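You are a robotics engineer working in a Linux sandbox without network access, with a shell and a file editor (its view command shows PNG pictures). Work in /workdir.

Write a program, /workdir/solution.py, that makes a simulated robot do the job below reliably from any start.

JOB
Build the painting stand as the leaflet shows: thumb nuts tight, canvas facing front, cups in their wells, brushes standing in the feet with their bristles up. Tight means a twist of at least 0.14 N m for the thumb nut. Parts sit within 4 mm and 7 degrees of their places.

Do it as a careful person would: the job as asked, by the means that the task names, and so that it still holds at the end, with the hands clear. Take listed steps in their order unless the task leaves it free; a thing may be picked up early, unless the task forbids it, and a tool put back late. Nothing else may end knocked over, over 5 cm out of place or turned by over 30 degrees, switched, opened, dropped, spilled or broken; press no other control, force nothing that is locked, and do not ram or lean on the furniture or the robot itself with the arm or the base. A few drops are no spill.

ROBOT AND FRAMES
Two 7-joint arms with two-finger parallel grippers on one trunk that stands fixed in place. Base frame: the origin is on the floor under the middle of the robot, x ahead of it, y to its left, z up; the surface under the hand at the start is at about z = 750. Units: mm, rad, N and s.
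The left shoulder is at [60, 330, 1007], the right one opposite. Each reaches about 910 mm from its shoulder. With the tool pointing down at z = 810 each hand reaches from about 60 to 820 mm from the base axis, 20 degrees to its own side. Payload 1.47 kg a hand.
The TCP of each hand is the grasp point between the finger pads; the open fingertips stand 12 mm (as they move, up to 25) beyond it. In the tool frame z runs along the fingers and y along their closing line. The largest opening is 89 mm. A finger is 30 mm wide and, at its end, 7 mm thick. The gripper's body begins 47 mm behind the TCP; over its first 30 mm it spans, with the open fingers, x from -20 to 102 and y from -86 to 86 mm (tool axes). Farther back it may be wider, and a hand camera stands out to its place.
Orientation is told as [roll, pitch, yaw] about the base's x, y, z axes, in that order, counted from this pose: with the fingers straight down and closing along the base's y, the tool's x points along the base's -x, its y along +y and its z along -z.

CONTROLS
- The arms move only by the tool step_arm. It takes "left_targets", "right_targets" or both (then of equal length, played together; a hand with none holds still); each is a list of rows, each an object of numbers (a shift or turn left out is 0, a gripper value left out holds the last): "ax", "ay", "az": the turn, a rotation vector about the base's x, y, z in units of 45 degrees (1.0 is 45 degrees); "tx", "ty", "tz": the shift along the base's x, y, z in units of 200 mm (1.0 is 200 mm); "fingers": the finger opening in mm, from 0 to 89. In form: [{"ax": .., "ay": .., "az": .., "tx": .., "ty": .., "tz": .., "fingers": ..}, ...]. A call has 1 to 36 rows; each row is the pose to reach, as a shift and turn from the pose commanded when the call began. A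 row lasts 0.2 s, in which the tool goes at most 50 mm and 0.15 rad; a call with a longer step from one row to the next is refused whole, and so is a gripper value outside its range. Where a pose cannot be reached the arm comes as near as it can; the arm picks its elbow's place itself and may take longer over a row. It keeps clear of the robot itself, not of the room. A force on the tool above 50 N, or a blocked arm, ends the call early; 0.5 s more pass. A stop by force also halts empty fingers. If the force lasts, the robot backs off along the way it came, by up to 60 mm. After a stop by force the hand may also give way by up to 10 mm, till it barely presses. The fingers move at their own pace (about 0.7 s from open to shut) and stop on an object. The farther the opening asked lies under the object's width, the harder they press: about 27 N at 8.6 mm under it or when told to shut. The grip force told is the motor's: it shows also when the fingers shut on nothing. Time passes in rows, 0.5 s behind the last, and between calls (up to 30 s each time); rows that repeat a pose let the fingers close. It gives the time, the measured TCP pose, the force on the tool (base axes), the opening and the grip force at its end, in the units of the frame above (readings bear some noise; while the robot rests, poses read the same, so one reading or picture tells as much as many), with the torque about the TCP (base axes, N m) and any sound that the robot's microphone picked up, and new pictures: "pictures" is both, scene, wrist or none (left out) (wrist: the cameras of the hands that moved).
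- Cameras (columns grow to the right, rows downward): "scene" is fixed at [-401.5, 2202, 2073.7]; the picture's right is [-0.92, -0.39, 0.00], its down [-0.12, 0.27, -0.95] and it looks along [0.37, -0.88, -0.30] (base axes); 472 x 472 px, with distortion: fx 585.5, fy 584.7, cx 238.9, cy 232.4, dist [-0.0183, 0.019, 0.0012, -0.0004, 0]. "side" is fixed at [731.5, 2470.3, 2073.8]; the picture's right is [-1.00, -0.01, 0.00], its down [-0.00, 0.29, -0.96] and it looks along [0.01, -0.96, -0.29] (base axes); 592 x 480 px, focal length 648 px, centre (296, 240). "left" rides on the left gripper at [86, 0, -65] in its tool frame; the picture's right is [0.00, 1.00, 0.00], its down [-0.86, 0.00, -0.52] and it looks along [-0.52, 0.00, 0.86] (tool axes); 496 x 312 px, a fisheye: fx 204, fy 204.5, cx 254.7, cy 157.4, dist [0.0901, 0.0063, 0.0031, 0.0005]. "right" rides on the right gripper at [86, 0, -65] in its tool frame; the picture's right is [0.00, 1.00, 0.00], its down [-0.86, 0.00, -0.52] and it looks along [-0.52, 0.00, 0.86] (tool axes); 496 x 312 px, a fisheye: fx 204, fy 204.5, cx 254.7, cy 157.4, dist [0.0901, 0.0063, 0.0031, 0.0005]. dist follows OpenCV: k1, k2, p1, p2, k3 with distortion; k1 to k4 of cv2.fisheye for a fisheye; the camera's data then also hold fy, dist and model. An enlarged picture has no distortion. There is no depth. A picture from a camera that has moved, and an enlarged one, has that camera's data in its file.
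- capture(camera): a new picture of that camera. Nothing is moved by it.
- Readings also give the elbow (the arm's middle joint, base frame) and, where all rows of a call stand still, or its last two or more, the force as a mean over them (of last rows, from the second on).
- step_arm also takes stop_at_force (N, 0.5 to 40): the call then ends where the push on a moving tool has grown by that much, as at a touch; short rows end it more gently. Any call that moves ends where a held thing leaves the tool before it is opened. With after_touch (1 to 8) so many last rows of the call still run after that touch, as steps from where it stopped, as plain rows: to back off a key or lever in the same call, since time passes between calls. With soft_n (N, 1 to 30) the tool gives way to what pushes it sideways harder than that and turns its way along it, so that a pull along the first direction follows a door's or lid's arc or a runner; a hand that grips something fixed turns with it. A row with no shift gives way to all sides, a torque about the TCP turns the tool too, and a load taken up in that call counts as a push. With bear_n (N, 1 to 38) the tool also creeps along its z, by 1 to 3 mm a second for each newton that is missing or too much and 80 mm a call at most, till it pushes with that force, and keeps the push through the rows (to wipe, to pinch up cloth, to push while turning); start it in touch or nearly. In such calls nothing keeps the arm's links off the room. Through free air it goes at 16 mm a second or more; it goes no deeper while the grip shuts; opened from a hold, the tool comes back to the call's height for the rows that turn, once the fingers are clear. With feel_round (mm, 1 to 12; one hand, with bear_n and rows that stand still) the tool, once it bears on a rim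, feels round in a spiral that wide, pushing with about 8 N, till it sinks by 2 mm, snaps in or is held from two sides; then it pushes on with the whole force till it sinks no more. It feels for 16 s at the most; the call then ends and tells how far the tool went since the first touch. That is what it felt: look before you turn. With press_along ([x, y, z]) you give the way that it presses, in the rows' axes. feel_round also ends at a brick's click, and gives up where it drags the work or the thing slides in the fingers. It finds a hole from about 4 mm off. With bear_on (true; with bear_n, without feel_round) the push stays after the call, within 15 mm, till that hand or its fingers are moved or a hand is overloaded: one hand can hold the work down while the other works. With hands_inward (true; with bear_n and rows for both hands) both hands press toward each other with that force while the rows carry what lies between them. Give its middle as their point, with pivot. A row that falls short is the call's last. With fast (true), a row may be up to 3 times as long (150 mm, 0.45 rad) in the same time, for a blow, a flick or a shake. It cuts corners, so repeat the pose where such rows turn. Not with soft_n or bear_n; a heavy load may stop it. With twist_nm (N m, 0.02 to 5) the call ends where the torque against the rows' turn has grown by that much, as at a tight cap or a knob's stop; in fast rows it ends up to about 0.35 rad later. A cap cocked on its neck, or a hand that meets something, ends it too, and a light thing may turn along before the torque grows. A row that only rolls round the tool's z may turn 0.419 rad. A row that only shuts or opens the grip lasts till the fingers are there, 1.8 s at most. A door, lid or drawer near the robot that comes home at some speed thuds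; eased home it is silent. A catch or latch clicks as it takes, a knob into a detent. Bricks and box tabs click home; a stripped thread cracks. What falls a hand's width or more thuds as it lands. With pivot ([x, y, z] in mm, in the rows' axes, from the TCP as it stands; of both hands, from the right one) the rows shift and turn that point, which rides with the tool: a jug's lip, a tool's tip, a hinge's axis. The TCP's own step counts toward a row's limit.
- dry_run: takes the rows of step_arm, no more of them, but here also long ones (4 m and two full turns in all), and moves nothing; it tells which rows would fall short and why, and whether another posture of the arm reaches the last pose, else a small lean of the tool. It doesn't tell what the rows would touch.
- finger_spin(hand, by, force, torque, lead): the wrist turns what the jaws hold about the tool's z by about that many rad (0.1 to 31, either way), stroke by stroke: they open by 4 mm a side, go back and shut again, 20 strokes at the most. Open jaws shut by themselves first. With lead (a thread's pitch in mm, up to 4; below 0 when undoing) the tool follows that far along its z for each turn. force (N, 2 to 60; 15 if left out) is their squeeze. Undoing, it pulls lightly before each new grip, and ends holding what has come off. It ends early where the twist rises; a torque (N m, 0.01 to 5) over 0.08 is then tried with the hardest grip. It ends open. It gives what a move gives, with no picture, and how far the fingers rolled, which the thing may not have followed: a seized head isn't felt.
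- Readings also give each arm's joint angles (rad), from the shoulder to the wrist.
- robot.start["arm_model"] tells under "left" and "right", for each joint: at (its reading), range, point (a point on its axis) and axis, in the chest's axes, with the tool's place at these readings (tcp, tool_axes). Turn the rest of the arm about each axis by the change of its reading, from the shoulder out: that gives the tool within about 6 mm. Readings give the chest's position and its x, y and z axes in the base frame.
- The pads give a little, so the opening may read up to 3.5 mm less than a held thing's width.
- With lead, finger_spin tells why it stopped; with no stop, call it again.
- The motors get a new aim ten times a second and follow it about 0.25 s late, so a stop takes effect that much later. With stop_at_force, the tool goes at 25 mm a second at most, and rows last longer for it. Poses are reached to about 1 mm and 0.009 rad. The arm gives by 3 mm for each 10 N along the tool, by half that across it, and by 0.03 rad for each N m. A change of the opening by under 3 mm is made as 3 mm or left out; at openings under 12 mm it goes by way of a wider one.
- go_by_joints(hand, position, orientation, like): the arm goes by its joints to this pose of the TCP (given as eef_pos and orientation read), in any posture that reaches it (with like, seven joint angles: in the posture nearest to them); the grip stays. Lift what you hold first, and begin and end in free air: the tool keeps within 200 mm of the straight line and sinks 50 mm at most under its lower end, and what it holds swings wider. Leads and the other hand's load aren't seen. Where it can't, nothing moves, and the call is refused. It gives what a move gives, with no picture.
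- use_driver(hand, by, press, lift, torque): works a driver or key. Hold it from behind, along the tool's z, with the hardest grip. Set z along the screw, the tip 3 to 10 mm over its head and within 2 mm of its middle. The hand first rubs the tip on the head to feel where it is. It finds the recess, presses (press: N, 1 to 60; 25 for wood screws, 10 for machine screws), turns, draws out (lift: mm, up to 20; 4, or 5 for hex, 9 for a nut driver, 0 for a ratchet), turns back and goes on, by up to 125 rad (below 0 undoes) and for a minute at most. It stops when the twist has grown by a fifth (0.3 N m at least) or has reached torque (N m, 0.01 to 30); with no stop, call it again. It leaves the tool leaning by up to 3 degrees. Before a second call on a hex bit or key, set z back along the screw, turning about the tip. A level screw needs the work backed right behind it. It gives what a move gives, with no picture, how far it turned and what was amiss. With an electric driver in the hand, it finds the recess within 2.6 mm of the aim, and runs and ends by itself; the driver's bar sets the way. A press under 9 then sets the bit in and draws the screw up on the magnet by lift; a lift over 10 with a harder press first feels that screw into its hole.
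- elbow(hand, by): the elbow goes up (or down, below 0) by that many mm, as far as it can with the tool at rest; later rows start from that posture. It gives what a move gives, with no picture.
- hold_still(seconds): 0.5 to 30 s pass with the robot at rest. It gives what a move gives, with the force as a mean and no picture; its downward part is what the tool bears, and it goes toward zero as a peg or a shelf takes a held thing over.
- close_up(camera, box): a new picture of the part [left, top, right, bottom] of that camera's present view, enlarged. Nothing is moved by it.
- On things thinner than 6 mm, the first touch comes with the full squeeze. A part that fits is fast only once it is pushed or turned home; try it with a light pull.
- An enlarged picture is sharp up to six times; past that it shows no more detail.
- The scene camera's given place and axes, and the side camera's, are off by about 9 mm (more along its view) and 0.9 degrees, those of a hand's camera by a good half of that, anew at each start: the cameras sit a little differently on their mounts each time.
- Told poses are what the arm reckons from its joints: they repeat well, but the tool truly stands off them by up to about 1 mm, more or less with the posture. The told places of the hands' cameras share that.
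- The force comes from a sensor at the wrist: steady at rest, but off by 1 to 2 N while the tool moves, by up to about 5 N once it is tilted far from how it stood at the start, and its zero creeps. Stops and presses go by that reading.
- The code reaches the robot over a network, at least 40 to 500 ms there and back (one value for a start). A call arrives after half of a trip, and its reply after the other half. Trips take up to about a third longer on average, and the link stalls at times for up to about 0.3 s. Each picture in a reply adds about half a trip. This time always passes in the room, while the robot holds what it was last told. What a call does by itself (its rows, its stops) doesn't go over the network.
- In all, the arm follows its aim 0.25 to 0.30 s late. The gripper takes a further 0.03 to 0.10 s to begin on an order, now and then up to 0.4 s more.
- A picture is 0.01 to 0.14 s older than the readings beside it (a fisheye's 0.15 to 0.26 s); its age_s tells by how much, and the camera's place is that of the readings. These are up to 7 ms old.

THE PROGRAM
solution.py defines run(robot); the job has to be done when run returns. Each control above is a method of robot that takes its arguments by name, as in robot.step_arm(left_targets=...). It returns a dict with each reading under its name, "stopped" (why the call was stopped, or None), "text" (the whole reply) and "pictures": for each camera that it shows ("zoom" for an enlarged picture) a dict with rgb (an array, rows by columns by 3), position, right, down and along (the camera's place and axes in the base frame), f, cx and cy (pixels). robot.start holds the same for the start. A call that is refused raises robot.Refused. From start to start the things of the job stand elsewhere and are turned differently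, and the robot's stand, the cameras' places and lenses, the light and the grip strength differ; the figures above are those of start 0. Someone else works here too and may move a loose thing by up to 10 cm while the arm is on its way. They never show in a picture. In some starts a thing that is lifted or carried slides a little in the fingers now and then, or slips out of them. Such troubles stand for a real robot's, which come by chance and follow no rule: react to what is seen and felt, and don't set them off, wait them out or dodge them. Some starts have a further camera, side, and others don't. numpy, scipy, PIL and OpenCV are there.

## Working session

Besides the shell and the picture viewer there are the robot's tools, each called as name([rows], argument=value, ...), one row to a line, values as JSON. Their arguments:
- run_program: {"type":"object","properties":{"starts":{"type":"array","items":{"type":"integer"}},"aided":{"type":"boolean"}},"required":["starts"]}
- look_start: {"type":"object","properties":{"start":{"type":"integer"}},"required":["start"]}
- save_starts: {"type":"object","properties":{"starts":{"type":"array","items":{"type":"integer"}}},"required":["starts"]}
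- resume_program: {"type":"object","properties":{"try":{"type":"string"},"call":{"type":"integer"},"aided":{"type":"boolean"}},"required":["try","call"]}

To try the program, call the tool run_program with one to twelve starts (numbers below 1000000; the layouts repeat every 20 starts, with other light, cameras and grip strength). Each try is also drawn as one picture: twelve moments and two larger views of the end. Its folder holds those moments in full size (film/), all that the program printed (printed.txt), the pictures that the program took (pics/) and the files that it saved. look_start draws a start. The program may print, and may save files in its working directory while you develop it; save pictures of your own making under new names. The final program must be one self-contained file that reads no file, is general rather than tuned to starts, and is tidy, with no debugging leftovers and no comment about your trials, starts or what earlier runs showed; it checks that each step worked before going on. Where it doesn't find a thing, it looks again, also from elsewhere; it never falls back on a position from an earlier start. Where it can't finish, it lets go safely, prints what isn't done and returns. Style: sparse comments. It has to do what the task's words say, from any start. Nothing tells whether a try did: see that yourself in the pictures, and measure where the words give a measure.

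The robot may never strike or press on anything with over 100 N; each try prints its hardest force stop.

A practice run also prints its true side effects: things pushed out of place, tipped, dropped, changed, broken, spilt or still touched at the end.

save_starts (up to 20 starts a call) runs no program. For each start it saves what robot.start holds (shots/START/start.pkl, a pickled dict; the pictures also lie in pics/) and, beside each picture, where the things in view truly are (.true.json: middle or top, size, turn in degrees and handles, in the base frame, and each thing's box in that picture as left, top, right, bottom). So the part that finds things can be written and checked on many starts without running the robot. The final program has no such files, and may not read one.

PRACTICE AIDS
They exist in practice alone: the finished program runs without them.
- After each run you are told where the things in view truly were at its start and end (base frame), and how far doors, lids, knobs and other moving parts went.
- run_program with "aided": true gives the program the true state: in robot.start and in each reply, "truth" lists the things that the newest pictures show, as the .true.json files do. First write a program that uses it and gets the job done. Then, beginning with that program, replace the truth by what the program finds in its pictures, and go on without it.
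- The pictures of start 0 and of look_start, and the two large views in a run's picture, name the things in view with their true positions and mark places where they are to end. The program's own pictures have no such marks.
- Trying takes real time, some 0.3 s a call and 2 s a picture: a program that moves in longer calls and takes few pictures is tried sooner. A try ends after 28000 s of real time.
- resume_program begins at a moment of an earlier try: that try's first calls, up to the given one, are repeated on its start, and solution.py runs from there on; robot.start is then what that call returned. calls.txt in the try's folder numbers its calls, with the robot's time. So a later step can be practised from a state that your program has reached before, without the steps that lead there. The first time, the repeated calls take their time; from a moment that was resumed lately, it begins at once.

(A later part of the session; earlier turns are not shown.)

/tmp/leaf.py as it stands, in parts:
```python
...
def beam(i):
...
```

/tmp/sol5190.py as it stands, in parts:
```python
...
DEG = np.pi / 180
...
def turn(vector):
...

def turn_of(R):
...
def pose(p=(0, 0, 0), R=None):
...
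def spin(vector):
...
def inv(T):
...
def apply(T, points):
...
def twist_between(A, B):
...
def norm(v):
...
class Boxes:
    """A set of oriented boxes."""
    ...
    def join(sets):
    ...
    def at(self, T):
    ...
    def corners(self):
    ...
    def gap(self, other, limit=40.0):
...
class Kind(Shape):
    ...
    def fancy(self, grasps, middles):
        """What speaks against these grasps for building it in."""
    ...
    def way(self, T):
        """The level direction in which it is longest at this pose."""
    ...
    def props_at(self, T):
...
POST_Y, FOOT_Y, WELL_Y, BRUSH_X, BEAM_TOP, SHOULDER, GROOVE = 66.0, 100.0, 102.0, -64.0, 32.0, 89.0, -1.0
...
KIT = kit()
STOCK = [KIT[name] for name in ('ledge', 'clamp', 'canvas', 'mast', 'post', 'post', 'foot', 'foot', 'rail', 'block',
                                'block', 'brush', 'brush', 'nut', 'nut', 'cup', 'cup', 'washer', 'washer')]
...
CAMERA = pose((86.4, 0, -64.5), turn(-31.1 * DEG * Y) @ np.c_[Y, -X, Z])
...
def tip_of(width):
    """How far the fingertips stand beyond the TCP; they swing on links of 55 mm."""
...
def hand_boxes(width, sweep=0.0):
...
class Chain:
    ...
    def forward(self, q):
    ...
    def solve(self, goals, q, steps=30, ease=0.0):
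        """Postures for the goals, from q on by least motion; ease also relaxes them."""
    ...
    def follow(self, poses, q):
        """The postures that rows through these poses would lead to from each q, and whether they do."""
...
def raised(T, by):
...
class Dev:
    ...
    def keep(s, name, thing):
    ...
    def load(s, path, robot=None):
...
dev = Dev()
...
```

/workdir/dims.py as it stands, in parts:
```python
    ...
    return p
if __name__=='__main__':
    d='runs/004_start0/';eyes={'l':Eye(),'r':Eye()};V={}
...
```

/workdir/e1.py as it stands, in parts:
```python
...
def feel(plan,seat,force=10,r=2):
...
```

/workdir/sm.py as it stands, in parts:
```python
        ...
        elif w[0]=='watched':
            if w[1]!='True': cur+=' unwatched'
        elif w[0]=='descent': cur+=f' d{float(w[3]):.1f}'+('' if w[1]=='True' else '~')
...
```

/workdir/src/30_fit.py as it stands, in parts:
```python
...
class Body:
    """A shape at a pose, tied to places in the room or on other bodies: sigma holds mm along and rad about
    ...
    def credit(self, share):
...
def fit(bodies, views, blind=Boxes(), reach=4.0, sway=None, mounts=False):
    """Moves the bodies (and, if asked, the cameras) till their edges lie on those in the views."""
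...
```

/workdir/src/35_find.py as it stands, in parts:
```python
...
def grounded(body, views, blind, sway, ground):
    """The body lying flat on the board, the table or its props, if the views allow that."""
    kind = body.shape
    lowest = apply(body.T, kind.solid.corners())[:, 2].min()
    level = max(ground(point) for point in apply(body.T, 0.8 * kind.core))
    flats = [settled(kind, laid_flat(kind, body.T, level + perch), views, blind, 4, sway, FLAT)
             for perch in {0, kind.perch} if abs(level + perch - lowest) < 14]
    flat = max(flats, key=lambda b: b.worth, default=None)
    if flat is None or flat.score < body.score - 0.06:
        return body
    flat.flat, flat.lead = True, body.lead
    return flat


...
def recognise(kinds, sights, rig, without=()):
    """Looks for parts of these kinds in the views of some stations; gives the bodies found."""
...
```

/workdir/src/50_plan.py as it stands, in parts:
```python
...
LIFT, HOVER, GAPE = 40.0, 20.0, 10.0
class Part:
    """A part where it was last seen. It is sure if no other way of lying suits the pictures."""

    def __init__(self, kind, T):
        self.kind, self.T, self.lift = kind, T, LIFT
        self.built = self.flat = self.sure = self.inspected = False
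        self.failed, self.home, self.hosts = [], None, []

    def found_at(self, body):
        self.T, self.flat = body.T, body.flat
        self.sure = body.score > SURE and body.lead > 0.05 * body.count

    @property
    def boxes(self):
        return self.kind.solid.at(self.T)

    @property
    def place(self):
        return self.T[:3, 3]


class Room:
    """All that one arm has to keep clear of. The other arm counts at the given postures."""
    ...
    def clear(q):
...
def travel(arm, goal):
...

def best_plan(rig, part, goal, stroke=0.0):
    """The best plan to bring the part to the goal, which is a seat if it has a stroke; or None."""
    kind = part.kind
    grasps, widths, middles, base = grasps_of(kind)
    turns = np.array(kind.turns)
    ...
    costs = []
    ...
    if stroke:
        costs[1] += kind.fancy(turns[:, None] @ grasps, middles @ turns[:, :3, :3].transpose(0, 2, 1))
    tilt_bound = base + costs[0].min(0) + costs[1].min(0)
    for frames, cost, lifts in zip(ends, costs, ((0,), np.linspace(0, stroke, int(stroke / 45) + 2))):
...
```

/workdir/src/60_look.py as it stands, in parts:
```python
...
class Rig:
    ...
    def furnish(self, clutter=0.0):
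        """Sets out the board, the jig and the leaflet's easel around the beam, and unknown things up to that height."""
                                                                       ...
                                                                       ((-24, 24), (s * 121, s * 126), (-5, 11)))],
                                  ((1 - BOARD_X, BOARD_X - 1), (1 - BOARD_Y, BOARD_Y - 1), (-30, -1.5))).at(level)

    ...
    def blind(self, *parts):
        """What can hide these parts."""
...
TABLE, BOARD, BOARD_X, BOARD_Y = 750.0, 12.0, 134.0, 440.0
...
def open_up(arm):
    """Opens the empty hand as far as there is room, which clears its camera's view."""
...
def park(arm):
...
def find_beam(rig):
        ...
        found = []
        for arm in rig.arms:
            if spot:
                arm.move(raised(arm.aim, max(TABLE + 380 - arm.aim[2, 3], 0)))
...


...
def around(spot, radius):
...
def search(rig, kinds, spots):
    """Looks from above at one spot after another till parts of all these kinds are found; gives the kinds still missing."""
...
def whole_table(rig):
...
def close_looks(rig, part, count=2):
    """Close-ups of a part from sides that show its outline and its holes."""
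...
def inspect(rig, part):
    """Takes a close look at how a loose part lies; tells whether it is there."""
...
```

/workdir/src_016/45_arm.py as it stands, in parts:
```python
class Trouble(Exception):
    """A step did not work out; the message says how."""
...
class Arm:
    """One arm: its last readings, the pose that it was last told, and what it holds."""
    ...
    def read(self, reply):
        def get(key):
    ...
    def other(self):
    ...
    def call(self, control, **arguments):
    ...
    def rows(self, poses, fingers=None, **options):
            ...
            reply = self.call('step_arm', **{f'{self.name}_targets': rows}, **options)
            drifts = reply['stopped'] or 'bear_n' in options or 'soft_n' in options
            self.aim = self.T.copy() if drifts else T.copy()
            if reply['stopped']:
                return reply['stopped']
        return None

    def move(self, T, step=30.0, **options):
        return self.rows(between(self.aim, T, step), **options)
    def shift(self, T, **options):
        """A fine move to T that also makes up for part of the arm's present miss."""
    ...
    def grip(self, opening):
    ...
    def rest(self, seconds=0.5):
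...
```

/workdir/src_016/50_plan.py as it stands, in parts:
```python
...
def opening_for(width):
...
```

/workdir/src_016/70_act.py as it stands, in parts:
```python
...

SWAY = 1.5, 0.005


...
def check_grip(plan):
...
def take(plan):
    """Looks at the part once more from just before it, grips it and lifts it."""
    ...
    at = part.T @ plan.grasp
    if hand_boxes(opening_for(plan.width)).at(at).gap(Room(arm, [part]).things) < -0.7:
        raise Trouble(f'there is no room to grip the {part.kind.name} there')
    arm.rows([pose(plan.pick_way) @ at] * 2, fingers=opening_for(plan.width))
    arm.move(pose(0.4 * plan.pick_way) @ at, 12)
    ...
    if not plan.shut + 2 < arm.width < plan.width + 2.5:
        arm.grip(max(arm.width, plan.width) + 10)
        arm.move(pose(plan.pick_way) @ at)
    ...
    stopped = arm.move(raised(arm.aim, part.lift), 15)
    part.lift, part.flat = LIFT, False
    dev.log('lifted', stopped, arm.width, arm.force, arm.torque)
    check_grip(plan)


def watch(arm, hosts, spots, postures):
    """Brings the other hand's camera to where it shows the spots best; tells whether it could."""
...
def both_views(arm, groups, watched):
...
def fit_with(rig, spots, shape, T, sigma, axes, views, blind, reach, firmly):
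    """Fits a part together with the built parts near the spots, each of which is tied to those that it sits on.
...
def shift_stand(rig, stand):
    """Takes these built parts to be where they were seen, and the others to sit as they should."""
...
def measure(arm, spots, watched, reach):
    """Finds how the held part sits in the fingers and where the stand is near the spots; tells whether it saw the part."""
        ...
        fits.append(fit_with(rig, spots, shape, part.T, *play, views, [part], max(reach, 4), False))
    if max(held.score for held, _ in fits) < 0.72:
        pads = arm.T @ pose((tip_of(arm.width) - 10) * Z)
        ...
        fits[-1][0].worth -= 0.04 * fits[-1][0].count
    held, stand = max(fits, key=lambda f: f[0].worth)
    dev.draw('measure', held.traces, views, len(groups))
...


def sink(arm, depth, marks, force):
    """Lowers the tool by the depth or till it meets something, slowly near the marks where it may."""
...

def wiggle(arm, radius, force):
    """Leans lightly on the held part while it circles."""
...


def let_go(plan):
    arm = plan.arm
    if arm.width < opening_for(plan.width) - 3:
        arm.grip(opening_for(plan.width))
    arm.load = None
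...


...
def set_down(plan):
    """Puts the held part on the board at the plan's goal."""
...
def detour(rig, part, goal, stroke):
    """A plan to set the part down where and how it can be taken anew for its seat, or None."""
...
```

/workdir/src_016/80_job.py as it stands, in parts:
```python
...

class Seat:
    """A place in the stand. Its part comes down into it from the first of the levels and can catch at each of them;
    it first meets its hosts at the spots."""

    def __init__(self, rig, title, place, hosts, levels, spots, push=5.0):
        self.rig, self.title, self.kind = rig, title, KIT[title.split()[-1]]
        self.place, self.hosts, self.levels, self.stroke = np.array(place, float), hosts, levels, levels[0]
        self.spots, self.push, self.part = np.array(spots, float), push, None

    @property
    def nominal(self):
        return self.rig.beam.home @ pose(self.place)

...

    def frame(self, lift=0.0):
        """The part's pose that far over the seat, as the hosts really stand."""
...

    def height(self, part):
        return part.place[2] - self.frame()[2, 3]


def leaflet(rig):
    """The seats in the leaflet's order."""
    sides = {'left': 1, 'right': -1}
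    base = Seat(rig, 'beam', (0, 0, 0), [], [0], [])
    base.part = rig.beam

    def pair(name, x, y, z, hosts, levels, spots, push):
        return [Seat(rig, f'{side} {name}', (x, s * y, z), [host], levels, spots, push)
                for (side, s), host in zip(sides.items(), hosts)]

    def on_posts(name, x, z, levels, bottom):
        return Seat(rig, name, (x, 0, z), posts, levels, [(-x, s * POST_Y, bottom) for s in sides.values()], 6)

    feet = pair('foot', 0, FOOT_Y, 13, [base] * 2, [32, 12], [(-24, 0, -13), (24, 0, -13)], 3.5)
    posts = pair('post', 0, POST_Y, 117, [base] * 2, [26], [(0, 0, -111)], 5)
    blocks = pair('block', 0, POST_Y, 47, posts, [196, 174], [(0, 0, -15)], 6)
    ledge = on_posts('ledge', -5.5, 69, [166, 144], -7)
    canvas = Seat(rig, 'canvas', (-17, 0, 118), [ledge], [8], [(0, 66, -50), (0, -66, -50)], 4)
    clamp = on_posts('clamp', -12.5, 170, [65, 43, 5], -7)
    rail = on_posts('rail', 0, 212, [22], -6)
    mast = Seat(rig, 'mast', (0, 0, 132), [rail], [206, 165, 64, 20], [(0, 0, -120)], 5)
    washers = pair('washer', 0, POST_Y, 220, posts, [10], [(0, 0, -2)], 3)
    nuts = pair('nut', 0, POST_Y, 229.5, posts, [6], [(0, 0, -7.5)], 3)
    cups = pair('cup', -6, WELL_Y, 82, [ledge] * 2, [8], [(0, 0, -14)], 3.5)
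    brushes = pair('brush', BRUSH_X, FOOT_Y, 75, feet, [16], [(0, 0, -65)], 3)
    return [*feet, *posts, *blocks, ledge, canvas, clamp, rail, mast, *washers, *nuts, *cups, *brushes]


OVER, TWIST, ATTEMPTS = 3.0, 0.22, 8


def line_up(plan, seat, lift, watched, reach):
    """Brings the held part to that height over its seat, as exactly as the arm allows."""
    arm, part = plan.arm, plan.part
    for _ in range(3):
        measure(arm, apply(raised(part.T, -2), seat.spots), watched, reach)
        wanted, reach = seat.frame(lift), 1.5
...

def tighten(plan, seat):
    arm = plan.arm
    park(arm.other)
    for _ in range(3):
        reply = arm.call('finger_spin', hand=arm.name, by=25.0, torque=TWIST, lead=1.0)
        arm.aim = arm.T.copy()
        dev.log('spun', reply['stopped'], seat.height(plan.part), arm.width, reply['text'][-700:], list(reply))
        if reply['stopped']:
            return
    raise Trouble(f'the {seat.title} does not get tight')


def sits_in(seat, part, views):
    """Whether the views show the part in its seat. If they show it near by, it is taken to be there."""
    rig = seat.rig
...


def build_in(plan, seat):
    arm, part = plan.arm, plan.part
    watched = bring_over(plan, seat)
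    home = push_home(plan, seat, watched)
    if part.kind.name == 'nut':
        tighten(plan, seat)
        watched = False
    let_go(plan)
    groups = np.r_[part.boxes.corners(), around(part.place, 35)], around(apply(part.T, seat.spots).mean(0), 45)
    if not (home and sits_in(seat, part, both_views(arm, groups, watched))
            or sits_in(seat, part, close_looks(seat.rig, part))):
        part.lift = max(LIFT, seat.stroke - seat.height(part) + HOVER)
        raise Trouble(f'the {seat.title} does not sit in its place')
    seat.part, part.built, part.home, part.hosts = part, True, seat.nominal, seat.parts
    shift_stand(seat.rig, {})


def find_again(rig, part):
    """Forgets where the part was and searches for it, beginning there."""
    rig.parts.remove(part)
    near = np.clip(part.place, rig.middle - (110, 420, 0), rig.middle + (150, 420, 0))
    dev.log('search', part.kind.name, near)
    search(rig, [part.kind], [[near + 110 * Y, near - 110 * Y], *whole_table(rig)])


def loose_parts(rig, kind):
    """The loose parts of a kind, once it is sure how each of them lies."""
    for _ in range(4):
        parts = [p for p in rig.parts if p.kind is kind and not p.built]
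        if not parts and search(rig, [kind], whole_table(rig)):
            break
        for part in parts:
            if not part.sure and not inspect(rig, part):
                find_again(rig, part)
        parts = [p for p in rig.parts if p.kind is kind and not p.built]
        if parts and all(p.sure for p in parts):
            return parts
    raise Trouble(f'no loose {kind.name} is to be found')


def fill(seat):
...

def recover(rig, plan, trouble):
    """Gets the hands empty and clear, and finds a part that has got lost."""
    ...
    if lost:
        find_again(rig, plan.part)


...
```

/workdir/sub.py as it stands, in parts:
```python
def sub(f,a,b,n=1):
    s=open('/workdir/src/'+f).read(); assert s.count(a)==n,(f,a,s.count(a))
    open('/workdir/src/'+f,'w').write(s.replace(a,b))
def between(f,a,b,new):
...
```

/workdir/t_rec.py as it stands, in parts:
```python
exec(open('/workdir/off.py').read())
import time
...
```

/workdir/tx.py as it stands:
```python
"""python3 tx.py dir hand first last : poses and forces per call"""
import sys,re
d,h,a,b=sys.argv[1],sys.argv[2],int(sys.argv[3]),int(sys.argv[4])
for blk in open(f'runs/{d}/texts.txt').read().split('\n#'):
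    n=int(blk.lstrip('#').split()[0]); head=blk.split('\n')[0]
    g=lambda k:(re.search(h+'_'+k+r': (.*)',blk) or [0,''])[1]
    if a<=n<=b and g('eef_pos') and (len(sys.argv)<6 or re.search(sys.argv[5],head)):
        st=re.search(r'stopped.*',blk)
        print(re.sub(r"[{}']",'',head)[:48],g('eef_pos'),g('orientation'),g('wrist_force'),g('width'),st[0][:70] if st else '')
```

```bash
cd /workdir; python3 - <<'E'
from sub import *
sub('35_find.py','''        lowest = apply(body.T, kind.solid.corners())[:, 2].min()
        return body if lowest > rig.middle[2] - BOARD - 7 and body.count > 50 else None
''','''        gap = kind.solid.at(body.T).gap(blind)
        body.credit(-0.02 * max(gap - kind.perch - 6, -3 - gap, 0))
        return body if gap > -7 and body.count > 50 else None
''')
sub('60_look.py',"(1 - BOARD_Y, BOARD_Y - 1), (-30, -1.5))).at(level)","(1 - BOARD_Y, BOARD_Y - 1), (-30, -1.5)),\n                                  ((-2000, 2000), (-2000, 2000), (-500, -1.5 - BOARD))).at(level)")
sub('45_arm.py','''            drifts = reply['stopped'] or 'bear_n' in options or 'soft_n' in options
            self.aim = self.T.copy() if drifts else T.copy()
            if reply['stopped']:
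                return reply['stopped']
''','''            if reply['stopped']:
                self.aim = self.T.copy()
                return reply['stopped']
            self.aim = raised(T, (self.T[2, 3] - T[2, 3]) * ('bear_n' in options))
''')
sub('70_act.py',"hand_boxes(opening_for(plan.width)).at(at)","hand_boxes(plan.width, GAPE).at(at)")
sub('70_act.py',"fingers=opening_for(plan.width)","fingers=plan.width + GAPE")
sub('70_act.py',"max(arm.width, plan.width) + 10","max(arm.width, plan.width) + GAPE")
sub('70_act.py','''    if arm.width < opening_for(plan.width) - 3:
        arm.grip(opening_for(plan.width))''','''    if arm.width < plan.width + GAPE - 3:
        arm.grip(plan.width + GAPE)''')
between('70_act.py','''    if max(held.score for held, _ in fits) < 0.72:''','''    held, stand = max(fits''','''    plain = max((held for held, _ in fits), key=lambda b: b.worth)
    if plain.score < 0.72:
        pads = arm.T @ pose((tip_of(arm.width) - 10) * Z)
        slides = ([pose((x, 0, z)) for x in (0, -7, 7) for z in (0, -7, 7)] + [spin(t * X) for t in (-0.1, 0.1)]
                  + [spin(t * Y) for t in (-0.4, -0.2, -0.08, 0.08, 0.2, 0.4)])
        rivals = [Body(shape, pads @ slide @ inv(pads) @ part.T, *play, True) for slide in slides]
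        for rival in rivals:
            fit([rival], views, rig.blind(part), 6)
        best = max(rivals, key=lambda b: (b.count > 0.6 * plain.count, b.worth))
        rival, stand = fit_with(rig, spots, shape, best.T, *play, views, [part], 3, False)
        rival.worth -= 0.04 * rival.count + 8
        if rival.count > 0.6 * plain.count and rival.score > 0.5:
            fits.append((rival, stand))
''')
between('70_act.py','def wiggle','def let_go','''def feel(arm, radius, twist, zero):
    """Leans lightly on the held part and leads it round a slow spiral, twisting it a little, till it sinks.
    zero is the force that is read in free air."""
    start, centre, top, t, path = arm.aim, arm.load.place.copy(), arm.T[2, 3], 0.0, []
    while (r := 0.5 + 0.14 * t) < radius:
        move = pose(centre + (r * np.cos(t), r * np.sin(t), 0), turn(twist * np.sin(0.8 * len(path)) * Z))
        path.append(move @ pose(-centre) @ start)
        t += 0.42 / r
    for piece in [path[k:k + 4] for k in range(0, len(path), 4)] + [between(path[-1], start, 0.5)]:
        arm.rows([raised(T, arm.aim[2, 3] - T[2, 3]) for T in piece], bear_n=max(LEAN + zero[2], 1), press_along=[0, 0, -1])
        dev.log('   feel', arm.T[:3, 3] - start[:3, 3], arm.force - zero)
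        if arm.T[2, 3] < top - 2.5:
            break
    arm.rest()
    arm.move(pose(GIVE * (arm.force - zero)) @ arm.aim)


''')
sub('70_act.py',"SWAY = 1.5, 0.005","SWAY = 1.5, 0.005\nLEAN, GIVE = 3.0, 0.18")
between('80_job.py','class Seat','    @property','''class Seat:
    """A place in the stand. Its part comes down into it from the first of the levels and can catch at each of them;
    it first meets its hosts at the spots. The fingers leave it to slide the last of the way, the drop, by itself."""

    def __init__(self, rig, title, place, hosts, levels, spots, drop=0.0):
        self.rig, self.title, self.kind = rig, title, KIT[title.split()[-1]]
        self.place, self.hosts, self.levels, self.stroke = np.array(place, float), hosts, levels, levels[0]
        self.spots, self.drop, self.part = np.array(spots, float), drop, None
        self.screwed = self.kind.name == 'nut'
        self.slack = 0 if self.screwed else np.clip(levels[-1] - 4, 0, 12)

''')
between('80_job.py','    def height','def tighten','''    def height(self, part):
        return part.place[2] - self.frame()[2, 3]

    def is_under(self, part, within=8):
        return norm(part.place[:2] - self.frame()[:2, 3]) < within and self.height(part) > -5

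    def take_in(self, part):
        self.part, part.built, part.home, part.hosts = part, True, self.nominal, self.parts
        shift_stand(self.rig, {})


def leaflet(rig):
    """The seats in the leaflet's order."""
    sides = {'left': 1, 'right': -1}
    base = Seat(rig, 'beam', (0, 0, 0), [], [0], [])
    base.part = rig.beam

    def pair(name, x, y, z, hosts, *more):
        return [Seat(rig, f'{side} {name}', (x, s * y, z), [host], *more) for (side, s), host in zip(sides.items(), hosts)]

    def on_posts(name, x, z, levels, bottom):
        return Seat(rig, name, (x, 0, z), posts, levels, [(-x, s * POST_Y, bottom) for s in sides.values()])

    feet = pair('foot', 0, FOOT_Y, 13, [base] * 2, [32, 19.7, 12], [(-24, 0, -13), (24, 0, -13)])
    posts = pair('post', 0, POST_Y, 117, [base] * 2, [26], [(0, 0, -111)])
    blocks = pair('block', 0, POST_Y, 47, posts, [196, 174], [(0, 0, -15)])
    ledge = on_posts('ledge', -5.5, 69, [166, 144], -7)
    canvas = Seat(rig, 'canvas', (-17, 0, 118), [ledge], [8], [(0, 66, -50), (0, -66, -50)])
    clamp = on_posts('clamp', -12.5, 170, [65, 43, 5], -7)
    rail = on_posts('rail', 0, 212, [22], -6)
    mast = Seat(rig, 'mast', (0, 0, 126), [rail], [212, 171, 70, 26], [(0, 0, -120)])
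    washers = pair('washer', 0, POST_Y, 220, posts, [10], [(0, 0, -2)], 3.0)
    nuts = pair('nut', 0, POST_Y, 229.5, posts, [6], [(0, 0, -7.5)])
    cups = pair('cup', -6, WELL_Y, 82, [ledge] * 2, [8], [(0, 0, -14)])
    brushes = pair('brush', BRUSH_X, FOOT_Y, 70, feet, [21], [(0, 0, -65)])
    return [*feet, *posts, *blocks, ledge, canvas, clamp, rail, mast, *washers, *nuts, *cups, *brushes]


OVER, PUSH, TWIST, ATTEMPTS = 3.0, 2.8, 0.22, 8


def line_up(plan, seat, lift, watched, reach):
    """Brings the held part to that height over its seat, as exactly as the arm allows."""
    arm, part = plan.arm, plan.part
    for allowed in (0.5, 0.5, 1.5, 1.5, 2.5):
        measure(arm, apply(raised(part.T, -2), seat.spots), watched, reach)
        wanted, reach = seat.frame(lift), 1.5
        miss, askew_by = apply(wanted, seat.spots) - apply(part.T, seat.spots), twist_between(part.T, wanted)[3:]
        dev.log('off', miss.ravel(), askew_by * 1e3)
        off = max(norm(miss[:, :2]).max(), 42 * norm(askew_by[:2 if part.kind.round else 3]))
        if off > 0.5:
            release_height(plan, seat)
            arm.shift(wanted @ inv(arm.hold), **({'stop_at_force': 5} if off > 3 else {}))
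            check_grip(plan)
        if off < allowed:
            return
    raise Trouble(f'the {part.kind.name} can not be lined up with its place')


def release_height(plan, seat):
    """How near to its seat the hand can bring the part, the way that it holds it."""
    arm = plan.arm
    hand, things = hand_boxes(plan.width, GAPE).at(inv(arm.hold)), Room(arm).things
    for lift in np.arange(seat.drop, seat.slack + 0.1):
        if hand.at(seat.frame(lift)).gap(things) > (-0.5 if lift + 1 > seat.slack else 0.5):
            return lift
    raise Trouble(f'the {seat.kind.name} has slid too far in the fingers')


def bring_over(plan, seat):
    """Carries the part to just over its seat, with the other hand watching; tells whether that hand does."""
    arm = plan.arm
    travel(arm, plan.put)
    check_grip(plan)
    measure(arm, apply(seat.frame(seat.stroke + HOVER / 2), seat.spots), False, 5)
    seated = seat.frame(release_height(plan, seat)) @ inv(arm.hold)
    arm.move(seat.frame(seat.stroke + HOVER / 2) @ inv(arm.hold), 15)
    arm.move(seat.frame(seat.stroke + 5) @ inv(arm.hold), 2, stop_at_force=4)
    path = arm.chain.follow(between(arm.T, seated) + between(seated, pose(plan.put_way) @ seated), arm.q[None])[0][0]
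    watched = watch(arm, seat.parts, apply(seat.frame(seat.stroke), seat.spots), [arm.q, *path])
    dev.log('watched', watched, arm.other.T[:3, 3], arm.other.T[:3, 2])
    check_grip(plan)
    line_up(plan, seat, seat.stroke + 5, watched, 3)
    return watched


def push_home(plan, seat, watched):
    """Lowers the part into its seat; where it catches, it is felt in, or looked at and set right.
    Tells whether it went as far as the hand can take it."""
    arm, part = plan.arm, plan.part
    arm.rest()
    best, fruitless, zero = np.inf, 0, arm.force
    while fruitless < 7:
        height, home = seat.height(part), seat.stroke - 1 if seat.screwed else release_height(plan, seat)
        depth = height - home + (OVER if seat.screwed or not home else 0)
        stopped = sink(arm, depth, [height - level for level in seat.levels + [home]], PUSH + 0.3 * fruitless)
        check_grip(plan)
        left = seat.height(part) - home
        dev.log('descent', bool(stopped), 'left', left, 'home', float(home), arm.force - zero, arm.torque)
        best, fruitless = min(best, left), 0 if left < best - 3 else fruitless + 1
        if left < 1.5 or fruitless > 0 and left + home < min(seat.slack, 5):
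            return left < 1.5
        if fruitless % 2 == 0:
            feel(arm, 1.5 + 0.25 * fruitless, 0.2 / max(norm(seat.spots[0, :2]), 24), zero)
            dev.log('wiggled', seat.height(part) - home, arm.force - zero)
        else:
            arm.move(raised(arm.aim, 2.5))
            line_up(plan, seat, seat.height(part), watched, 3)
    raise Trouble(f'the {seat.title} does not go in')


''')
between('80_job.py','def tighten','def sits_in','''def tighten(plan, seat):
    """Screws the held nut down; tells whether it got tight."""
    arm = plan.arm
    park(arm.other)
    while seat.height(plan.part) > -4:
        reply = arm.call('finger_spin', hand=arm.name, by=25.0, torque=TWIST, lead=1.0)
        arm.aim = arm.T.copy()
        dev.log('spun', reply['stopped'], seat.height(plan.part), arm.width, reply['text'][-700:], list(reply))
        if reply['stopped']:
            return 'torque asked' in reply['stopped']
    return False


''')
between('80_job.py','def build_in','def recover','''def build_in(plan, seat):
    arm, part, watched = plan.arm, plan.part, False
    take(plan)
    if part.lift:
        watched = bring_over(plan, seat)
        home = push_home(plan, seat, watched)
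    if seat.screwed:
        home, watched = tighten(plan, seat), False
    let_go(plan)
    if seat.screwed and not home:
        raise Trouble(f'the {seat.title} does not get tight')
    groups = np.r_[part.boxes.corners(), around(part.place, 35)], around(apply(part.T, seat.spots).mean(0), 45)
    if not (home and sits_in(seat, part, both_views(arm, groups, watched))
            or sits_in(seat, part, close_looks(seat.rig, part))):
        raise Trouble(f'the {seat.title} does not sit in its place')
    seat.take_in(part)


def find_again(seat, part):
    """Looks for a part that is not where it was: in its seat if it was last over that, else all around."""
    rig, last = seat.rig, part.T
    if seat.is_under(part, 30):
        for lift in [0] + [level for level in seat.levels if 8 < level < seat.height(part) + 3][:1]:
            part.T = seat.frame(lift)
            if inspect(rig, part):
                return
    rig.parts.remove(part)
    near = np.clip(last[:3, 3], rig.middle - (110, 420, 0), rig.middle + (150, 420, 0))
    dev.log('search', part.kind.name, near)
    search(rig, [part.kind], [[near + 110 * Y, near - 110 * Y], *whole_table(rig)])


def loose_parts(seat):
    """The loose parts that would suit the seat, once it is sure how each of them lies."""
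    rig, kind = seat.rig, seat.kind
    for _ in range(4):
        parts = [p for p in rig.parts if p.kind is kind and not p.built]
        if not parts and search(rig, [kind], whole_table(rig)):
            break
        for part in parts:
            if not part.sure and not inspect(rig, part):
                find_again(seat, part)
        parts = [p for p in rig.parts if p.kind is kind and not p.built]
        if parts and all(p.sure for p in parts):
            return [p for p in parts if seat.is_under(p)] or parts
    raise Trouble(f'no loose {kind.name} is to be found')


def choose(seat, parts):
    """The best plan for one of the parts: to the seat, or else to a spot where it can be taken anew."""
    rig, goal, stroke = seat.rig, seat.frame(seat.drop), seat.stroke - seat.drop
    for part in parts:
        part.lift = LIFT
        if seat.is_under(part):
            threaded = seat.screwed and seat.height(part) < seat.stroke - 1 and part.T[2, 2] > 0.99
            part.lift = 0 if threaded else max(LIFT, seat.stroke - seat.height(part) + HOVER)
    direct = filter(None, [best_plan(rig, part, goal, stroke, seat.spots) for part in parts])
    plan = min(direct, key=lambda p: p.cost, default=None) or next(
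        filter(None, (detour(rig, part, goal, stroke) for part in parts)), None)
    if plan is None:
        parts[0].sure = False
        raise Trouble(f'the {seat.kind.name} can not be gripped where it lies')
    dev.log('plan', seat.kind.name, plan.arm.name, 'direct' if plan.stroke else 'DETOUR', 'cost', float(plan.cost), 'tip', apply(plan.grasp, tip_of(plan.width) * Z).round(), 'w', float(plan.width), 'pick z', (plan.start @ plan.grasp)[:3, 2], 'put z', (plan.goal @ plan.grasp)[:3, 2], 'x', (plan.goal @ plan.grasp)[:3, 0])
    return plan


def fill(seat):
    """Builds a part into the seat, and sets right what goes wrong on the way."""
    trouble = None
    for _ in range(ATTEMPTS):
        plan = None
        try:
            parts = loose_parts(seat)
            if seat.is_under(parts[0]) and not seat.screwed and sits_in(seat, parts[0], close_looks(seat.rig, parts[0])):
                return seat.take_in(parts[0])
            plan = choose(seat, parts)
            if plan.stroke:
                return build_in(plan, seat)
            take(plan)
            set_down(plan)
        except Trouble as error:
            trouble = error
            print(f'{seat.title}: {trouble}')
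            dev.log('TROUBLE', seat.title, trouble)
            recover(seat, plan, trouble)
    raise Trouble(f'the {seat.title} could not be built in: {trouble}')


''')
sub('80_job.py','def recover(rig, plan, trouble):','def recover(seat, plan, trouble):')
sub('80_job.py','''    for arm in rig.arms:
        open_up(arm)''','''    for arm in seat.rig.arms:
        open_up(arm)''')
sub('80_job.py','find_again(rig, plan.part)','find_again(seat, plan.part)')
sub('70_act.py',"    part.lift, part.flat = LIFT, False\n","    part.flat = False\n")
sub('50_plan.py',"def best_plan(rig, part, goal, stroke=0.0):","def best_plan(rig, part, goal, stroke=0.0, spots=np.zeros((1, 3))):")
sub('50_plan.py','''        costs[1] += kind.fancy(turns[:, None] @ grasps, middles @ turns[:, :3, :3].transpose(0, 2, 1))
''','''        held = turns[:, None] @ grasps
        ways = (spots.mean(0) - (held @ CAMERA)[..., :3, 3])[..., None, :] @ (held @ CAMERA)[..., :3, :3]
        unseen = np.abs(np.arctan2(ways[..., 0, 1], ways[..., 0, 2])) > 38 * DEG
        costs[1] += kind.fancy(held, middles @ turns[:, :3, :3].transpose(0, 2, 1)) + 1.5 * unseen
''')
E
cat > fake.py <<'E'
"""Kinematic dry run of the whole job, without vision."""
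exec(open('/workdir/off.py').read())
import time
def load_rig(i):
    f='/workdir/rigs/rig%d.pkl'%i
    if not os.path.exists(f):
        os.makedirs('/workdir/rigs',exist_ok=True)
        rig,sights=dev.load(sorted(glob.glob(f'/workdir/runs/0[1-9][0-9]_start{i}/k00[6-9]*_survey.pkl'))[-1])
        rig.beam.T=rig.beam.home=pose(rig.beam.place,turn(turn_of(rig.beam.T)[2]*Z));rig.furnish();rig.props=Boxes();rig.parts=[rig.beam];rig.beam.hosts=[]
        for b in recognise(STOCK,sights,rig):
            p=Part(b.shape,b.T);p.found_at(b);p.sure=True;rig.parts.append(p)
            if b.flat and apply(b.T, p.kind.solid.corners())[:, 2].min() > rig.middle[2] + p.kind.perch - 3: rig.props+=p.kind.props_at(p.T)
        os.chdir('/tmp');dev.file='x';dev.keep('r%d'%i,rig);dev.file=None;os.system('mv k0000_r%d.pkl %s'%(i,f));os.chdir('/workdir')
    rig=dev.load(f)
    for a in rig.arms: a.station=None
    rig.furnish()
    return rig
notes=[]
def stub():
    def sync(a):
        if a.load: a.load.T=a.T@a.hold
    def rows(a,poses,fingers=None,**o):
        for T in poses:
            q,ok=a.chain.solve(T[None],a.q[None],12);a.q=q[0]
            if not ok[0]: notes.append('UNREACH');break
        a.T=poses[-1].copy() if len(poses) else a.T;a.aim=a.T.copy();sync(a)
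        if fingers is not None: a.width=G['plan'].width if fingers==G['plan'].shut and G['plan'].arm is a else fingers
    def swing(a,q): a.q=q;a.T=a.chain.forward(q)[0][0];a.aim=a.T.copy();sync(a)
    Arm.rows,Arm.swing,Arm.rest,Arm.close_ups=rows,swing,lambda a,s=0:0,lambda a,*g:[]
    def fit_(bodies,*a,**k):
        for b in bodies: b.score,b.count,b.worth=1.,100.,45.
        return []
    G=globals();G['plan']=types.SimpleNamespace(shut=None)
    t0=G['take']
    def take_(p): G['plan']=p;return t0(p)
    def tighten_(plan,seat): park(plan.arm.other);plan.arm.move(seat.frame()@inv(plan.arm.hold));return True
    def sits(seat,part,views): part.T=seat.frame();return True
    def set_down_(plan):
        travel(plan.arm,plan.put);plan.arm.move(plan.goal@inv(plan.arm.hold));let_go(plan);plan.part.flat=plan.part.sure=True
    def inspect_(rig,part): close_looks(rig,part);part.sure=True;return True
    w0=G['watch']
    def watch_(*a):
        r=w0(*a)
        if not r: notes.append('unwatched')
        return r
    G.update(fit=fit_,take=take_,tighten=tighten_,sits_in=sits,measure=lambda *a:True,set_down=set_down_,inspect=inspect_,watch=watch_,OVER=0,print=lambda *a,**k:None)
    def log(*a,level=0):
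        if a[0]=='plan': notes.append(a[2][0].upper()+('-DET' if a[3]!='direct' else '')+'%.0f'%a[5]+(' tip%s z%s x%s'%(a[7],a[13].round(1),a[15].round(1)) if os.environ.get('V') else ''))
        if a[0] in('TROUBLE','STOPPED'): notes.append('<%s>'%a[-1])
    dev.log=log
say=print
if __name__=='__main__':
    rigs={i:load_rig(i) for i in map(int,sys.argv[1:])};stub()
    for i,rig in rigs.items():
        out=[];t00=time.process_time()
        for seat in leaflet(rig):
            t=time.process_time();notes.clear();fill(seat);t=time.process_time()-t
            if len(notes)>1 or t>25 or os.environ.get('V'): out.append('%s %s%s'%(seat.title,' '.join(notes),' (%.0fs)'%t if t>25 else ''))
            if seat.part is None:
                p=[p for p in rig.parts if p.kind is seat.kind and not p.built][0];p.T=seat.frame();seat.take_in(p)
            if os.environ.get('K'): os.chdir('/tmp');dev.file='x';dev.keep('f%d_%s'%(i,seat.title.replace(' ','_')),rig);dev.file=None
        say(i,'%.0fs'%(time.process_time()-t00),'; '.join(out),flush=True)
E
V=1 python3 fake.py 3 | tr ';' '\n'
```

```text
3 69s left foot L3 tip[ 52.   0. -10.] z[ 0.  0. -1.] x[1. 0. 0.]
 right foot R3 tip[ 52.   0. -10.] z[ 0.  0. -1.] x[1. 0. 0.]
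 left post L3 tip[  0.   2. -50.] z[-0.   0.9 -0.5] x[-0.   0.5  0.9] unwatched
 right post L3 tip[  2.  -0. -50.] z[ 0.9  0.  -0.5] x[0.5 0.  0.9]
 left block R2 tip[ 1. -0. -1.] z[ 0.6  0.  -0.8] x[-0.8 -0.  -0.6]
 right block R2 tip[ 0. -2.  2.] z[-0.   0.6 -0.8] x[ 0.  -0.8 -0.6]
 ledge L4 tip[-24.  -9.   2.] z[ 0. -0. -1.] x[ 0. -1.  0.]
 canvas R2 tip[ 0. 17. 14.] z[ 0. -0. -1.] x[-0.  1. -0.]
 clamp R1 tip[ 0. -0. -3.] z[ 0. -0. -1.] x[-0.  1. -0.]
 rail L2 tip[ 0. -0. -3.] z[ 0. -0. -1.] x[ 0. -1.  0.]
 mast L9 tip[  6.  -0. 114.] z[ 1.   0.  -0.3] x[0.3 0.  1. ]
 left washer L5 tip[ 0. -0. -3.] z[ 0. -0. -1.] x[ 0.7 -0.7  0. ]
 right washer L5 tip[ 0. -0. -3.] z[ 0. -0. -1.] x[ 0.5 -0.9  0. ]
 left nut L2 tip[-0.  0. -3.] z[-0.  0. -1.] x[ 0.9 -0.5 -0. ]
 right nut L4 tip[-0.  0. -3.] z[-0.  0. -1.] x[ 0.5 -0.9 -0. ]
 left cup L3 tip[-1. -3.  4.] z[-0.1 -0.5 -0.9] x[ 0.2  0.8 -0.5]
 right cup R3 tip[-1.  3.  4.] z[-0.1  0.5 -0.9] x[ 0.2 -0.8 -0.5]
 left brush L4 tip[ 1.  2. -0.] z[ 0.5  0.8 -0.4] x[0.2 0.3 0.9] unwatched
 right brush R4 tip[ -3.   3. -15.] z[ 0.4 -0.4 -0.8] x[-0.6  0.6 -0.6] unwatched
```

```bash
cd /workdir; for s in 3 6 11; do grep -A14 "===== clamp" runs/016_start$s/log.txt | grep -E "plan|gripped|descent|lifted" | cut -c1-170;  grep -A25 "===== clamp" runs/016_start$s/log.txt | grep -E "descent" | cut -c1-170; done; grep -E "grip_force" runs/016_start3/texts.txt | sort | uniq -c | sort -rn | head -12; python3 tx.py 016_start3 right 690 700 'step_arm|hold' | cut -c1-190;  grep -A12 "===== mast" runs/016_start8/log.txt | cut -c1-250
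```

```text
[643 697s c95] plan clamp right direct cost 1.29 tip [ 0. -0. -6.] w 49.00 pick z [ 0. -0. -1.] put z [ 0.  0. -1.] x [-0.  1.  0.]
[656 716s c96] gripped 49.30 [ 0.  -0.8  1. ] [0.19 0.   0.01]
[657 717s c96] lifted None 48.70 [ 0.1 -0.3 -0.8] [0.04 0.01 0.01]
[695 753s c98] descent False left -9.89 [-0.4 -0.9  3.7] [-0.04  0.09  0.01]
[695 753s c98] descent False left -9.89 [-0.4 -0.9  3.7] [-0.04  0.09  0.01]
[585 772s c120] plan clamp right direct cost 1.31 tip [ 0. -0. -6.] w 49.00 pick z [ 0. -0. -1.] put z [ 0.  0. -1.] x [-0.  1.  0.]
[594 783s c120] gripped 48.80 [-0.8  0.3  2.3] [-0.18 -0.1  -0.01]
[595 785s c120] lifted None 48.80 [-0.1  0.4 -0.6] [-0.05 -0.03  0.  ]
[616 815s c123] descent False left -9.39 [ 0.1 -0.2  4.8] [-0.07  0.   -0.01]
[624 821s c125] plan rail right direct cost 3.13 tip [0. 8. 3.] w 24.00 pick z [ 0.01  0.46 -0.89] put z [-0.    0.5  -0.87] x [-0.    0.87  0.5 ]
[616 815s c123] descent False left -9.39 [ 0.1 -0.2  4.8] [-0.07  0.   -0.01]
[454 615s c87] plan clamp right direct cost 1.27 tip [ 0. -0. -6.] w 49.00 pick z [ 0. -0. -1.] put z [ 0.  0. -1.] x [0. 1. 0.]
[463 628s c87] gripped 48.60 [-0.1  0.3 -0.8] [-0.02  0.01 -0.02]
[464 629s c87] lifted None 48.60 [ 0.1  0.3 -1.3] [-0.05  0.04 -0.02]
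[502 671s c90] descent True left -5.73 [-0.3  0.4  1. ] [-0.05 -0.01 -0.03]
[502 671s c90] descent True left -5.73 [-0.3  0.4  1. ] [-0.05 -0.01 -0.03]
    274 left_grip_force: 0.0
    265 right_grip_force: 0.1
    253 left_grip_force: 0.1
    241 right_grip_force: 0.0
     44 right_grip_force: 0.2
     29 left_grip_force: 0.2
     10 right_grip_force: 20.9
      9 right_grip_force: 20.8
      8 right_grip_force: 23.4
      8 left_grip_force: 27.9
      8 left_grip_force: 23.1
      7 right_grip_force: 20.7
692 step_arm  [510.6, 71.6, 1019.0] [-0.002, 0.0, -1.566] [-0.1, -0.5, -0.6] 48.7 
693 hold_still seconds: 0.5 [510.6, 71.8, 1019.0] [-0.002, 0.0, -1.566] [-0.1, -0.4, -0.5] 48.7 
694 step_arm stop_at_force: 6 [511.2, 72.3, 949.0] [-0.003, 0.0, -1.574] [0.1, -0.2, -0.1] 48.7 
695 step_arm stop_at_force: 6 [511.8, 71.8, 938.9] [-0.003, -0.002, -1.574] [-0.4, -0.9, 3.7] 48.7 
696 step_arm  [511.8, 71.7, 939.2] [-0.003, -0.002, -1.574] [-0.2, -0.4, -0.1] 59.2 
697 step_arm  [510.6, 71.8, 981.2] [-0.003, -0.002, -1.574] [-0.2, -0.3, -0.1] 59.2 
698 step_arm  [510.5, 71.8, 981.3] [-0.003, -0.002, -1.574] [0.0, -0.5, 0.1] 88.7 
699 hold_still seconds: 0.5 [510.5, 71.8, 981.3] [-0.003, -0.002, -1.574] [-0.1, -0.3, -0.1] 88.7 
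[1120 1512s c392] ===== mast
[1120 1512s c393] plan mast left direct cost 7.30 tip [  3.   0. 105.] w 20.00 pick z [-0.   -0.26 -0.97] put z [ 0.97  0.   -0.26] x [-0.26 -0.   -0.97]
[1127 1523s c394] take mast [ 0.6  -0.47  0.01 -0.02 -0.01  1.24] 0.96
[1130 1528s c394] down None [-0.36 -0.    0.18  1.82  0.   -2.97] [ 0.   0.4 -0.3]
[1131 1529s c394] gripped 20.00 [-0.2  0.6 -0.2] [-0.07  0.    0.  ]
[1132 1530s c394] lifted None 20.00 [ 0.   0.2 -0.5] [ 0.    0.01 -0.01]
[1136 1536s c394] measure [0.7, 0.7, 0.76] mast [ 2.5  0.   6.  -1.9 33.8 -1. ] 0.76 post [ 0. -0.  0.  0.  0.  0.] 0.00 post [0. 0. 0. 0. 0. 0.] 0.00 rail [ 0.  0. -0.  0.  0.  0.] 0.00 beam [0. 0. 0. 0. 0. 0.] 0.00 
[1136 1536s c394] TROUBLE mast the mast has slid too far in the fingers
[1143 1545s c394] measure [0.89] mast [-0.7 -0.9 -0.9 31.3 -0.4  1.5] 0.89 
[1151 1555s c394] set down [ 0.52 -0.67  0.   -0.   -0.   -3.05] 0.81
[1151 1555s c395] plan mast left direct cost 8.51 tip [  0.   0. 106.] w 20.00 pick z [-0. -0. -1.] put z [1. 0. 0.] x [ 0.  0. -1.]
[1156 1562s c395] take mast [-0.34 -6.58  0.02 -0.02 -0.   -0.37] 0.96
[1159 1567s c395] down None [ 0.13  0.04 -0.49 -1.98  0.01 -2.96] [0.  0.1 0.2]
```

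```bash
cd /workdir; for s in 3 6 11; do awk '/===== mast/,/===== left washer/' runs/016_start$s/log.txt | grep -E "plan|measure|off|descent" | head -12| cut -c1-150; done; grep -h -A12 "===== ledge" runs/016_start{3,6,8,11}/log.txt | grep -E "measure|off" | cut -c1-130 | head -20
```

```text
[743 802s c103] plan mast left direct cost 7.48 tip [  3.   0. 105.] w 20.00 pick z [-0.   -0.26 -0.97] put z [ 0.97  0.   -0.26] x [-0.26 -0.   -0.97
[760 825s c104] measure [0.73, 0.73] mast [-0.1 -0.   0.1 -0.2 -4.6 -0.2] 0.73 clamp [-0.  0.  0.  0.  0.  0.] 0.00 canvas [-0.  0.  0.  0.  0.  0.] 0
[769 835s c105] measure [0.7, 0.7, 0.69] mast [ 0.2  0.   0.2  0.4  2.8 -1.9] 0.70 clamp [-0.1 -0.1 -0.9 -1.3 -0.1  0.2] 0.83 canvas [-0.1 -0.1 -0.9 -
[769 835s c105] off [ 0.31 -1.12 -1.28] [-1.47 -4.07 -3.34]
[774 839s c106] measure [0.71, 0.71, 0.7] mast [-0.1  0.   0.1  0.2  1.8 -1.7] 0.71 clamp [ 0.2 -0.   0.3  0.8  0.2  0. ] 0.83 canvas [ 0.2 -0.   0.4 
[774 839s c106] off [ 1.14 -0.66 -0.23] [-1.66 -4.91 -1.65]
[779 842s c107] measure [0.71, 0.71, 0.71] mast [ 0.   0.   0.   0.4 -0.1 -1.2] 0.71 clamp [ 0.1  0.1 -0.  -0.7  0.2 -1.5] 0.83 canvas [ 0.1  0.1 -0.1
[779 842s c107] off [-1.56  0.21 -0.32] [1.32 7.21 0.71]
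[783 864s c107] descent True left -2.74 [-0.3  0.2  2.9] [-0.04  0.24 -0.05]
[681 884s c130] plan mast left direct cost 8.01 tip [  6.   0. 104.] w 20.00 pick z [-0.   -0.26 -0.97] put z [ 0.97  0.   -0.26] x [-0.26 -0.   -0.97
[705 915s c133] plan mast left direct cost 8.04 tip [  6.   0. 104.] w 20.00 pick z [ 0.01 -0.26 -0.97] put z [ 0.97  0.   -0.26] x [-0.26 -0.   -0.97
[719 938s c134] measure [0.73, 0.73] mast [ 0.1  0.  -0.2 -0.1  5.7 -0. ] 0.73 clamp [ 0. -0.  0.  0.  0.  0.] 0.00 canvas [0. 0. 0. 0. 0. 0.] 0.00 po
[728 948s c135] measure [0.24, 0.24, 0.61] mast [  4.7  -0.1   1.1   0.  -31.6  -0.1] 0.61 clamp [ 1.2  0.3  0.4 -0.2  1.8 -2.3] 0.78 canvas [ 1.   0.
[728 948s c135] off [-6.52 -0.39 -0.71] [-1.68 29.15 -2.91]
[733 951s c136] measure [0.57, 0.59, 0.59] mast [-0.9  0.  -0.3  0.4 -0.4  0.6] 0.59 clamp [-0.1 -0.5 -0.   0.8 -0.3 -0.1] 0.75 canvas [-0.1 -0.5 -0. 
[733 951s c136] off [ 0.26 -1.17  0.25] [-2.88  3.51 -3.37]
[738 955s c137] measure [0.47, 0.47, 0.73] mast [  42.2   -0.     8.8   -0.4 -381.2   -1.1] 0.73 clamp [-0.8  0.5 -0.5 -0.4 -1.1  2.5] 0.76 canvas [-0
[738 955s c137] off [-88.7   -0.09 -17.7 ] [ -2.21 384.67  -0.79]
[743 980s c137] descent False left -12.08 [-2.1  0.4  0.1] [-0.06 -0.03 -0.07]
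[567 740s c96] plan mast left direct cost 7.86 tip [  3.  -0. 105.] w 20.00 pick z [-0.   -0.26 -0.97] put z [ 0.97 -0.   -0.26] x [ 0.26 -0.    0.97]
[585 766s c96] measure [0.97] mast [ 0.8 -0.7 -0.6 -5.  -0.2  0.1] 0.97 clamp [ 2.5 -0.8  0.9  0.7  3.2  8. ] 0.93 canvas [ 2.4 -0.8  0.9  0.8  3.1  3
[595 778s c98] measure [0.82, 0.77] mast [ 0.1 -0.1 -0.1  0.3  0.3  0.4] 0.82 clamp [-0.3 -0.1  0.3 -0.8 -1.8 -2.9] 0.78 canvas [-0.4 -0.2  0.3 -1.8  
[595 778s c98] off [0.43 0.96 0.43] [ 3.07 -2.62  2.18]
[601 782s c99] measure [0.8, 0.76] mast [-0.1 -0.   0.2 -0.  -0.5  0.3] 0.80 clamp [-0.  -0.1  0.2 -0.2  0.7  0.1] 0.85 canvas [-0.1 -0.1  0.2 -0.6  0
[601 782s c99] off [0.46 0.95 0.44] [ 3.1  -2.13  2.66]
[607 786s c99] measure [0.78, 0.75] mast [-0.  -0.  -0.4 -0.5  0.9  0. ] 0.78 clamp [-0.2 -0.1  0.5 -0.2  0.6  0.2] 0.78 canvas [-0.3 -0.1  0.5  0.2  
[607 786s c99] off [0.43 0.97 0.22] [ 3.57 -3.03  2.18]
[612 811s c99] descent True left -7.00 [ 0.  -3.1  2.3] [-0.01  0.18  0.34]
[545 600s c85] measure [0.98] ledge [-0.4  0.1 -0.2  1.2  1.7  1. ] 0.98 post [-0.  0.  0.  0.  0.  0.] 0.00 post [-0. -0.  0.  0.
[557 611s c87] measure [0.95] ledge [ 0.  -0.1  0.4  0.7  1.   0.8] 0.95 post [-0.3 -0.3 -0.   0.2  0.6 -6.1] 0.90 post [-0.3 -0.2
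[557 611s c87] off [ 0.26 -0.42 -0.42 -0.35 -0.43 -0.36] [-0.45 -4.48 -4.65]
[565 614s c87] measure [0.97] ledge [ 0.2  0.1  0.  -0.   1.2  0.3] 0.97 post [ 0.2  0.  -0.   0.1  0.2  0.7] 0.91 post [ 0.2  0. 
[565 614s c87] off [-0.52 -0.26 -0.56  0.01 -0.26  0.02] [-4.42  1.35  4.03]
[573 617s c88] measure [0.96] ledge [ 0.  -0.1 -0.  -0.1  0.7 -0. ] 0.96 post [-0.  -0.  -0.  -0.1  0.3  0.5] 0.91 post [-0.  -0. 
[502 661s c97] measure [0.78, 0.81] ledge [-0.7 -0.2 -2.9 -3.2  5.3  2.5] 0.81 post [0. 0. 0. 0. 0. 0.] 0.00 post [0. 0. 0. 0. 0. 
[514 674s c101] measure [0.5, 0.51, 0.51] ledge [-0.1  0.3 -0.4 -1.   3.7  0.4] 0.50 post [ 1.  -2.   0.9 -0.9  1.9 -4.4] 0.70 pos
[514 674s c101] off [ 1.63 -2.1   1.    1.44 -2.1   0.57] [ 3.27 -2.15 -1.46]
[522 679s c104] measure [0.51, 0.51, 0.52] ledge [-0.1 -0.1  0.5 -0.1  4.3  0. ] 0.51 post [ 0.1  0.3  0.2  0.2 -0.  -0.6] 0.67 po
[522 679s c104] off [ 0.29  0.53  0.03  0.03  0.53 -0.41] [ 3.37 -6.46 -1.99]
[530 686s c107] measure [0.51, 0.54, 0.59] ledge [-0.2  0.2 -0.4 -2.9 18.3 -0.7] 0.59 post [-0.2  0.7 -1.   0.7 -2.2 -0.3] 0.66 po
[437 557s c70] measure [0.98] ledge [-0.9  0.4  0.   1.   1.4  1.6] 0.98 post [ 0. -0.  0.  0.  0.  0.] 0.00 post [0. 0. 0. 0. 0. 
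[449 568s c72] measure [0.94] ledge [ 0.1 -0.  -0.  -0.1  0.4  0.5] 0.94 post [-0.5  0.6 -0.2 -2.   2.2 -3.2] 0.91 post [-0.6  0.6
[449 568s c72] off [-0.13  0.89  0.05 -0.56  0.89 -0.15] [ 1.53 -5.77 -3.25]
[457 571s c72] measure [0.94] ledge [-0.2 -0.  -0.   0.4  0.9 -1.3] 0.94 post [-0.1 -0.2  0.   0.4 -0.8  0.9] 0.91 post [-0.1 -0.2
[457 571s c72] off [-0.53  0.14 -0.09  0.32  0.13  0.29] [-2.85  0.39  6.4 ]
[465 575s c73] measure [0.94] ledge [-0.   0.1 -0.1 -0.7  1.2 -0.1] 0.94 post [-0.  -0.  -0.1 -0.3  0.4 -0.3] 0.90 post [ 0.  -0. 
[370 510s c70] measure [0.99] ledge [ 0.5 -0.  -0.1  2.3  2.4  3.2] 0.99 post [-0. -0. -0.  0.  0.  0.] 0.00 post [-0. -0.  0.  0.
[382 522s c72] measure [0.97] ledge [-0.  -0.3 -0.1 -1.   0.  -1.2] 0.97 post [0.7 0.3 0.2 1.9 2.6 2.1] 0.94 post [ 0.6  0.3  0.6 
```

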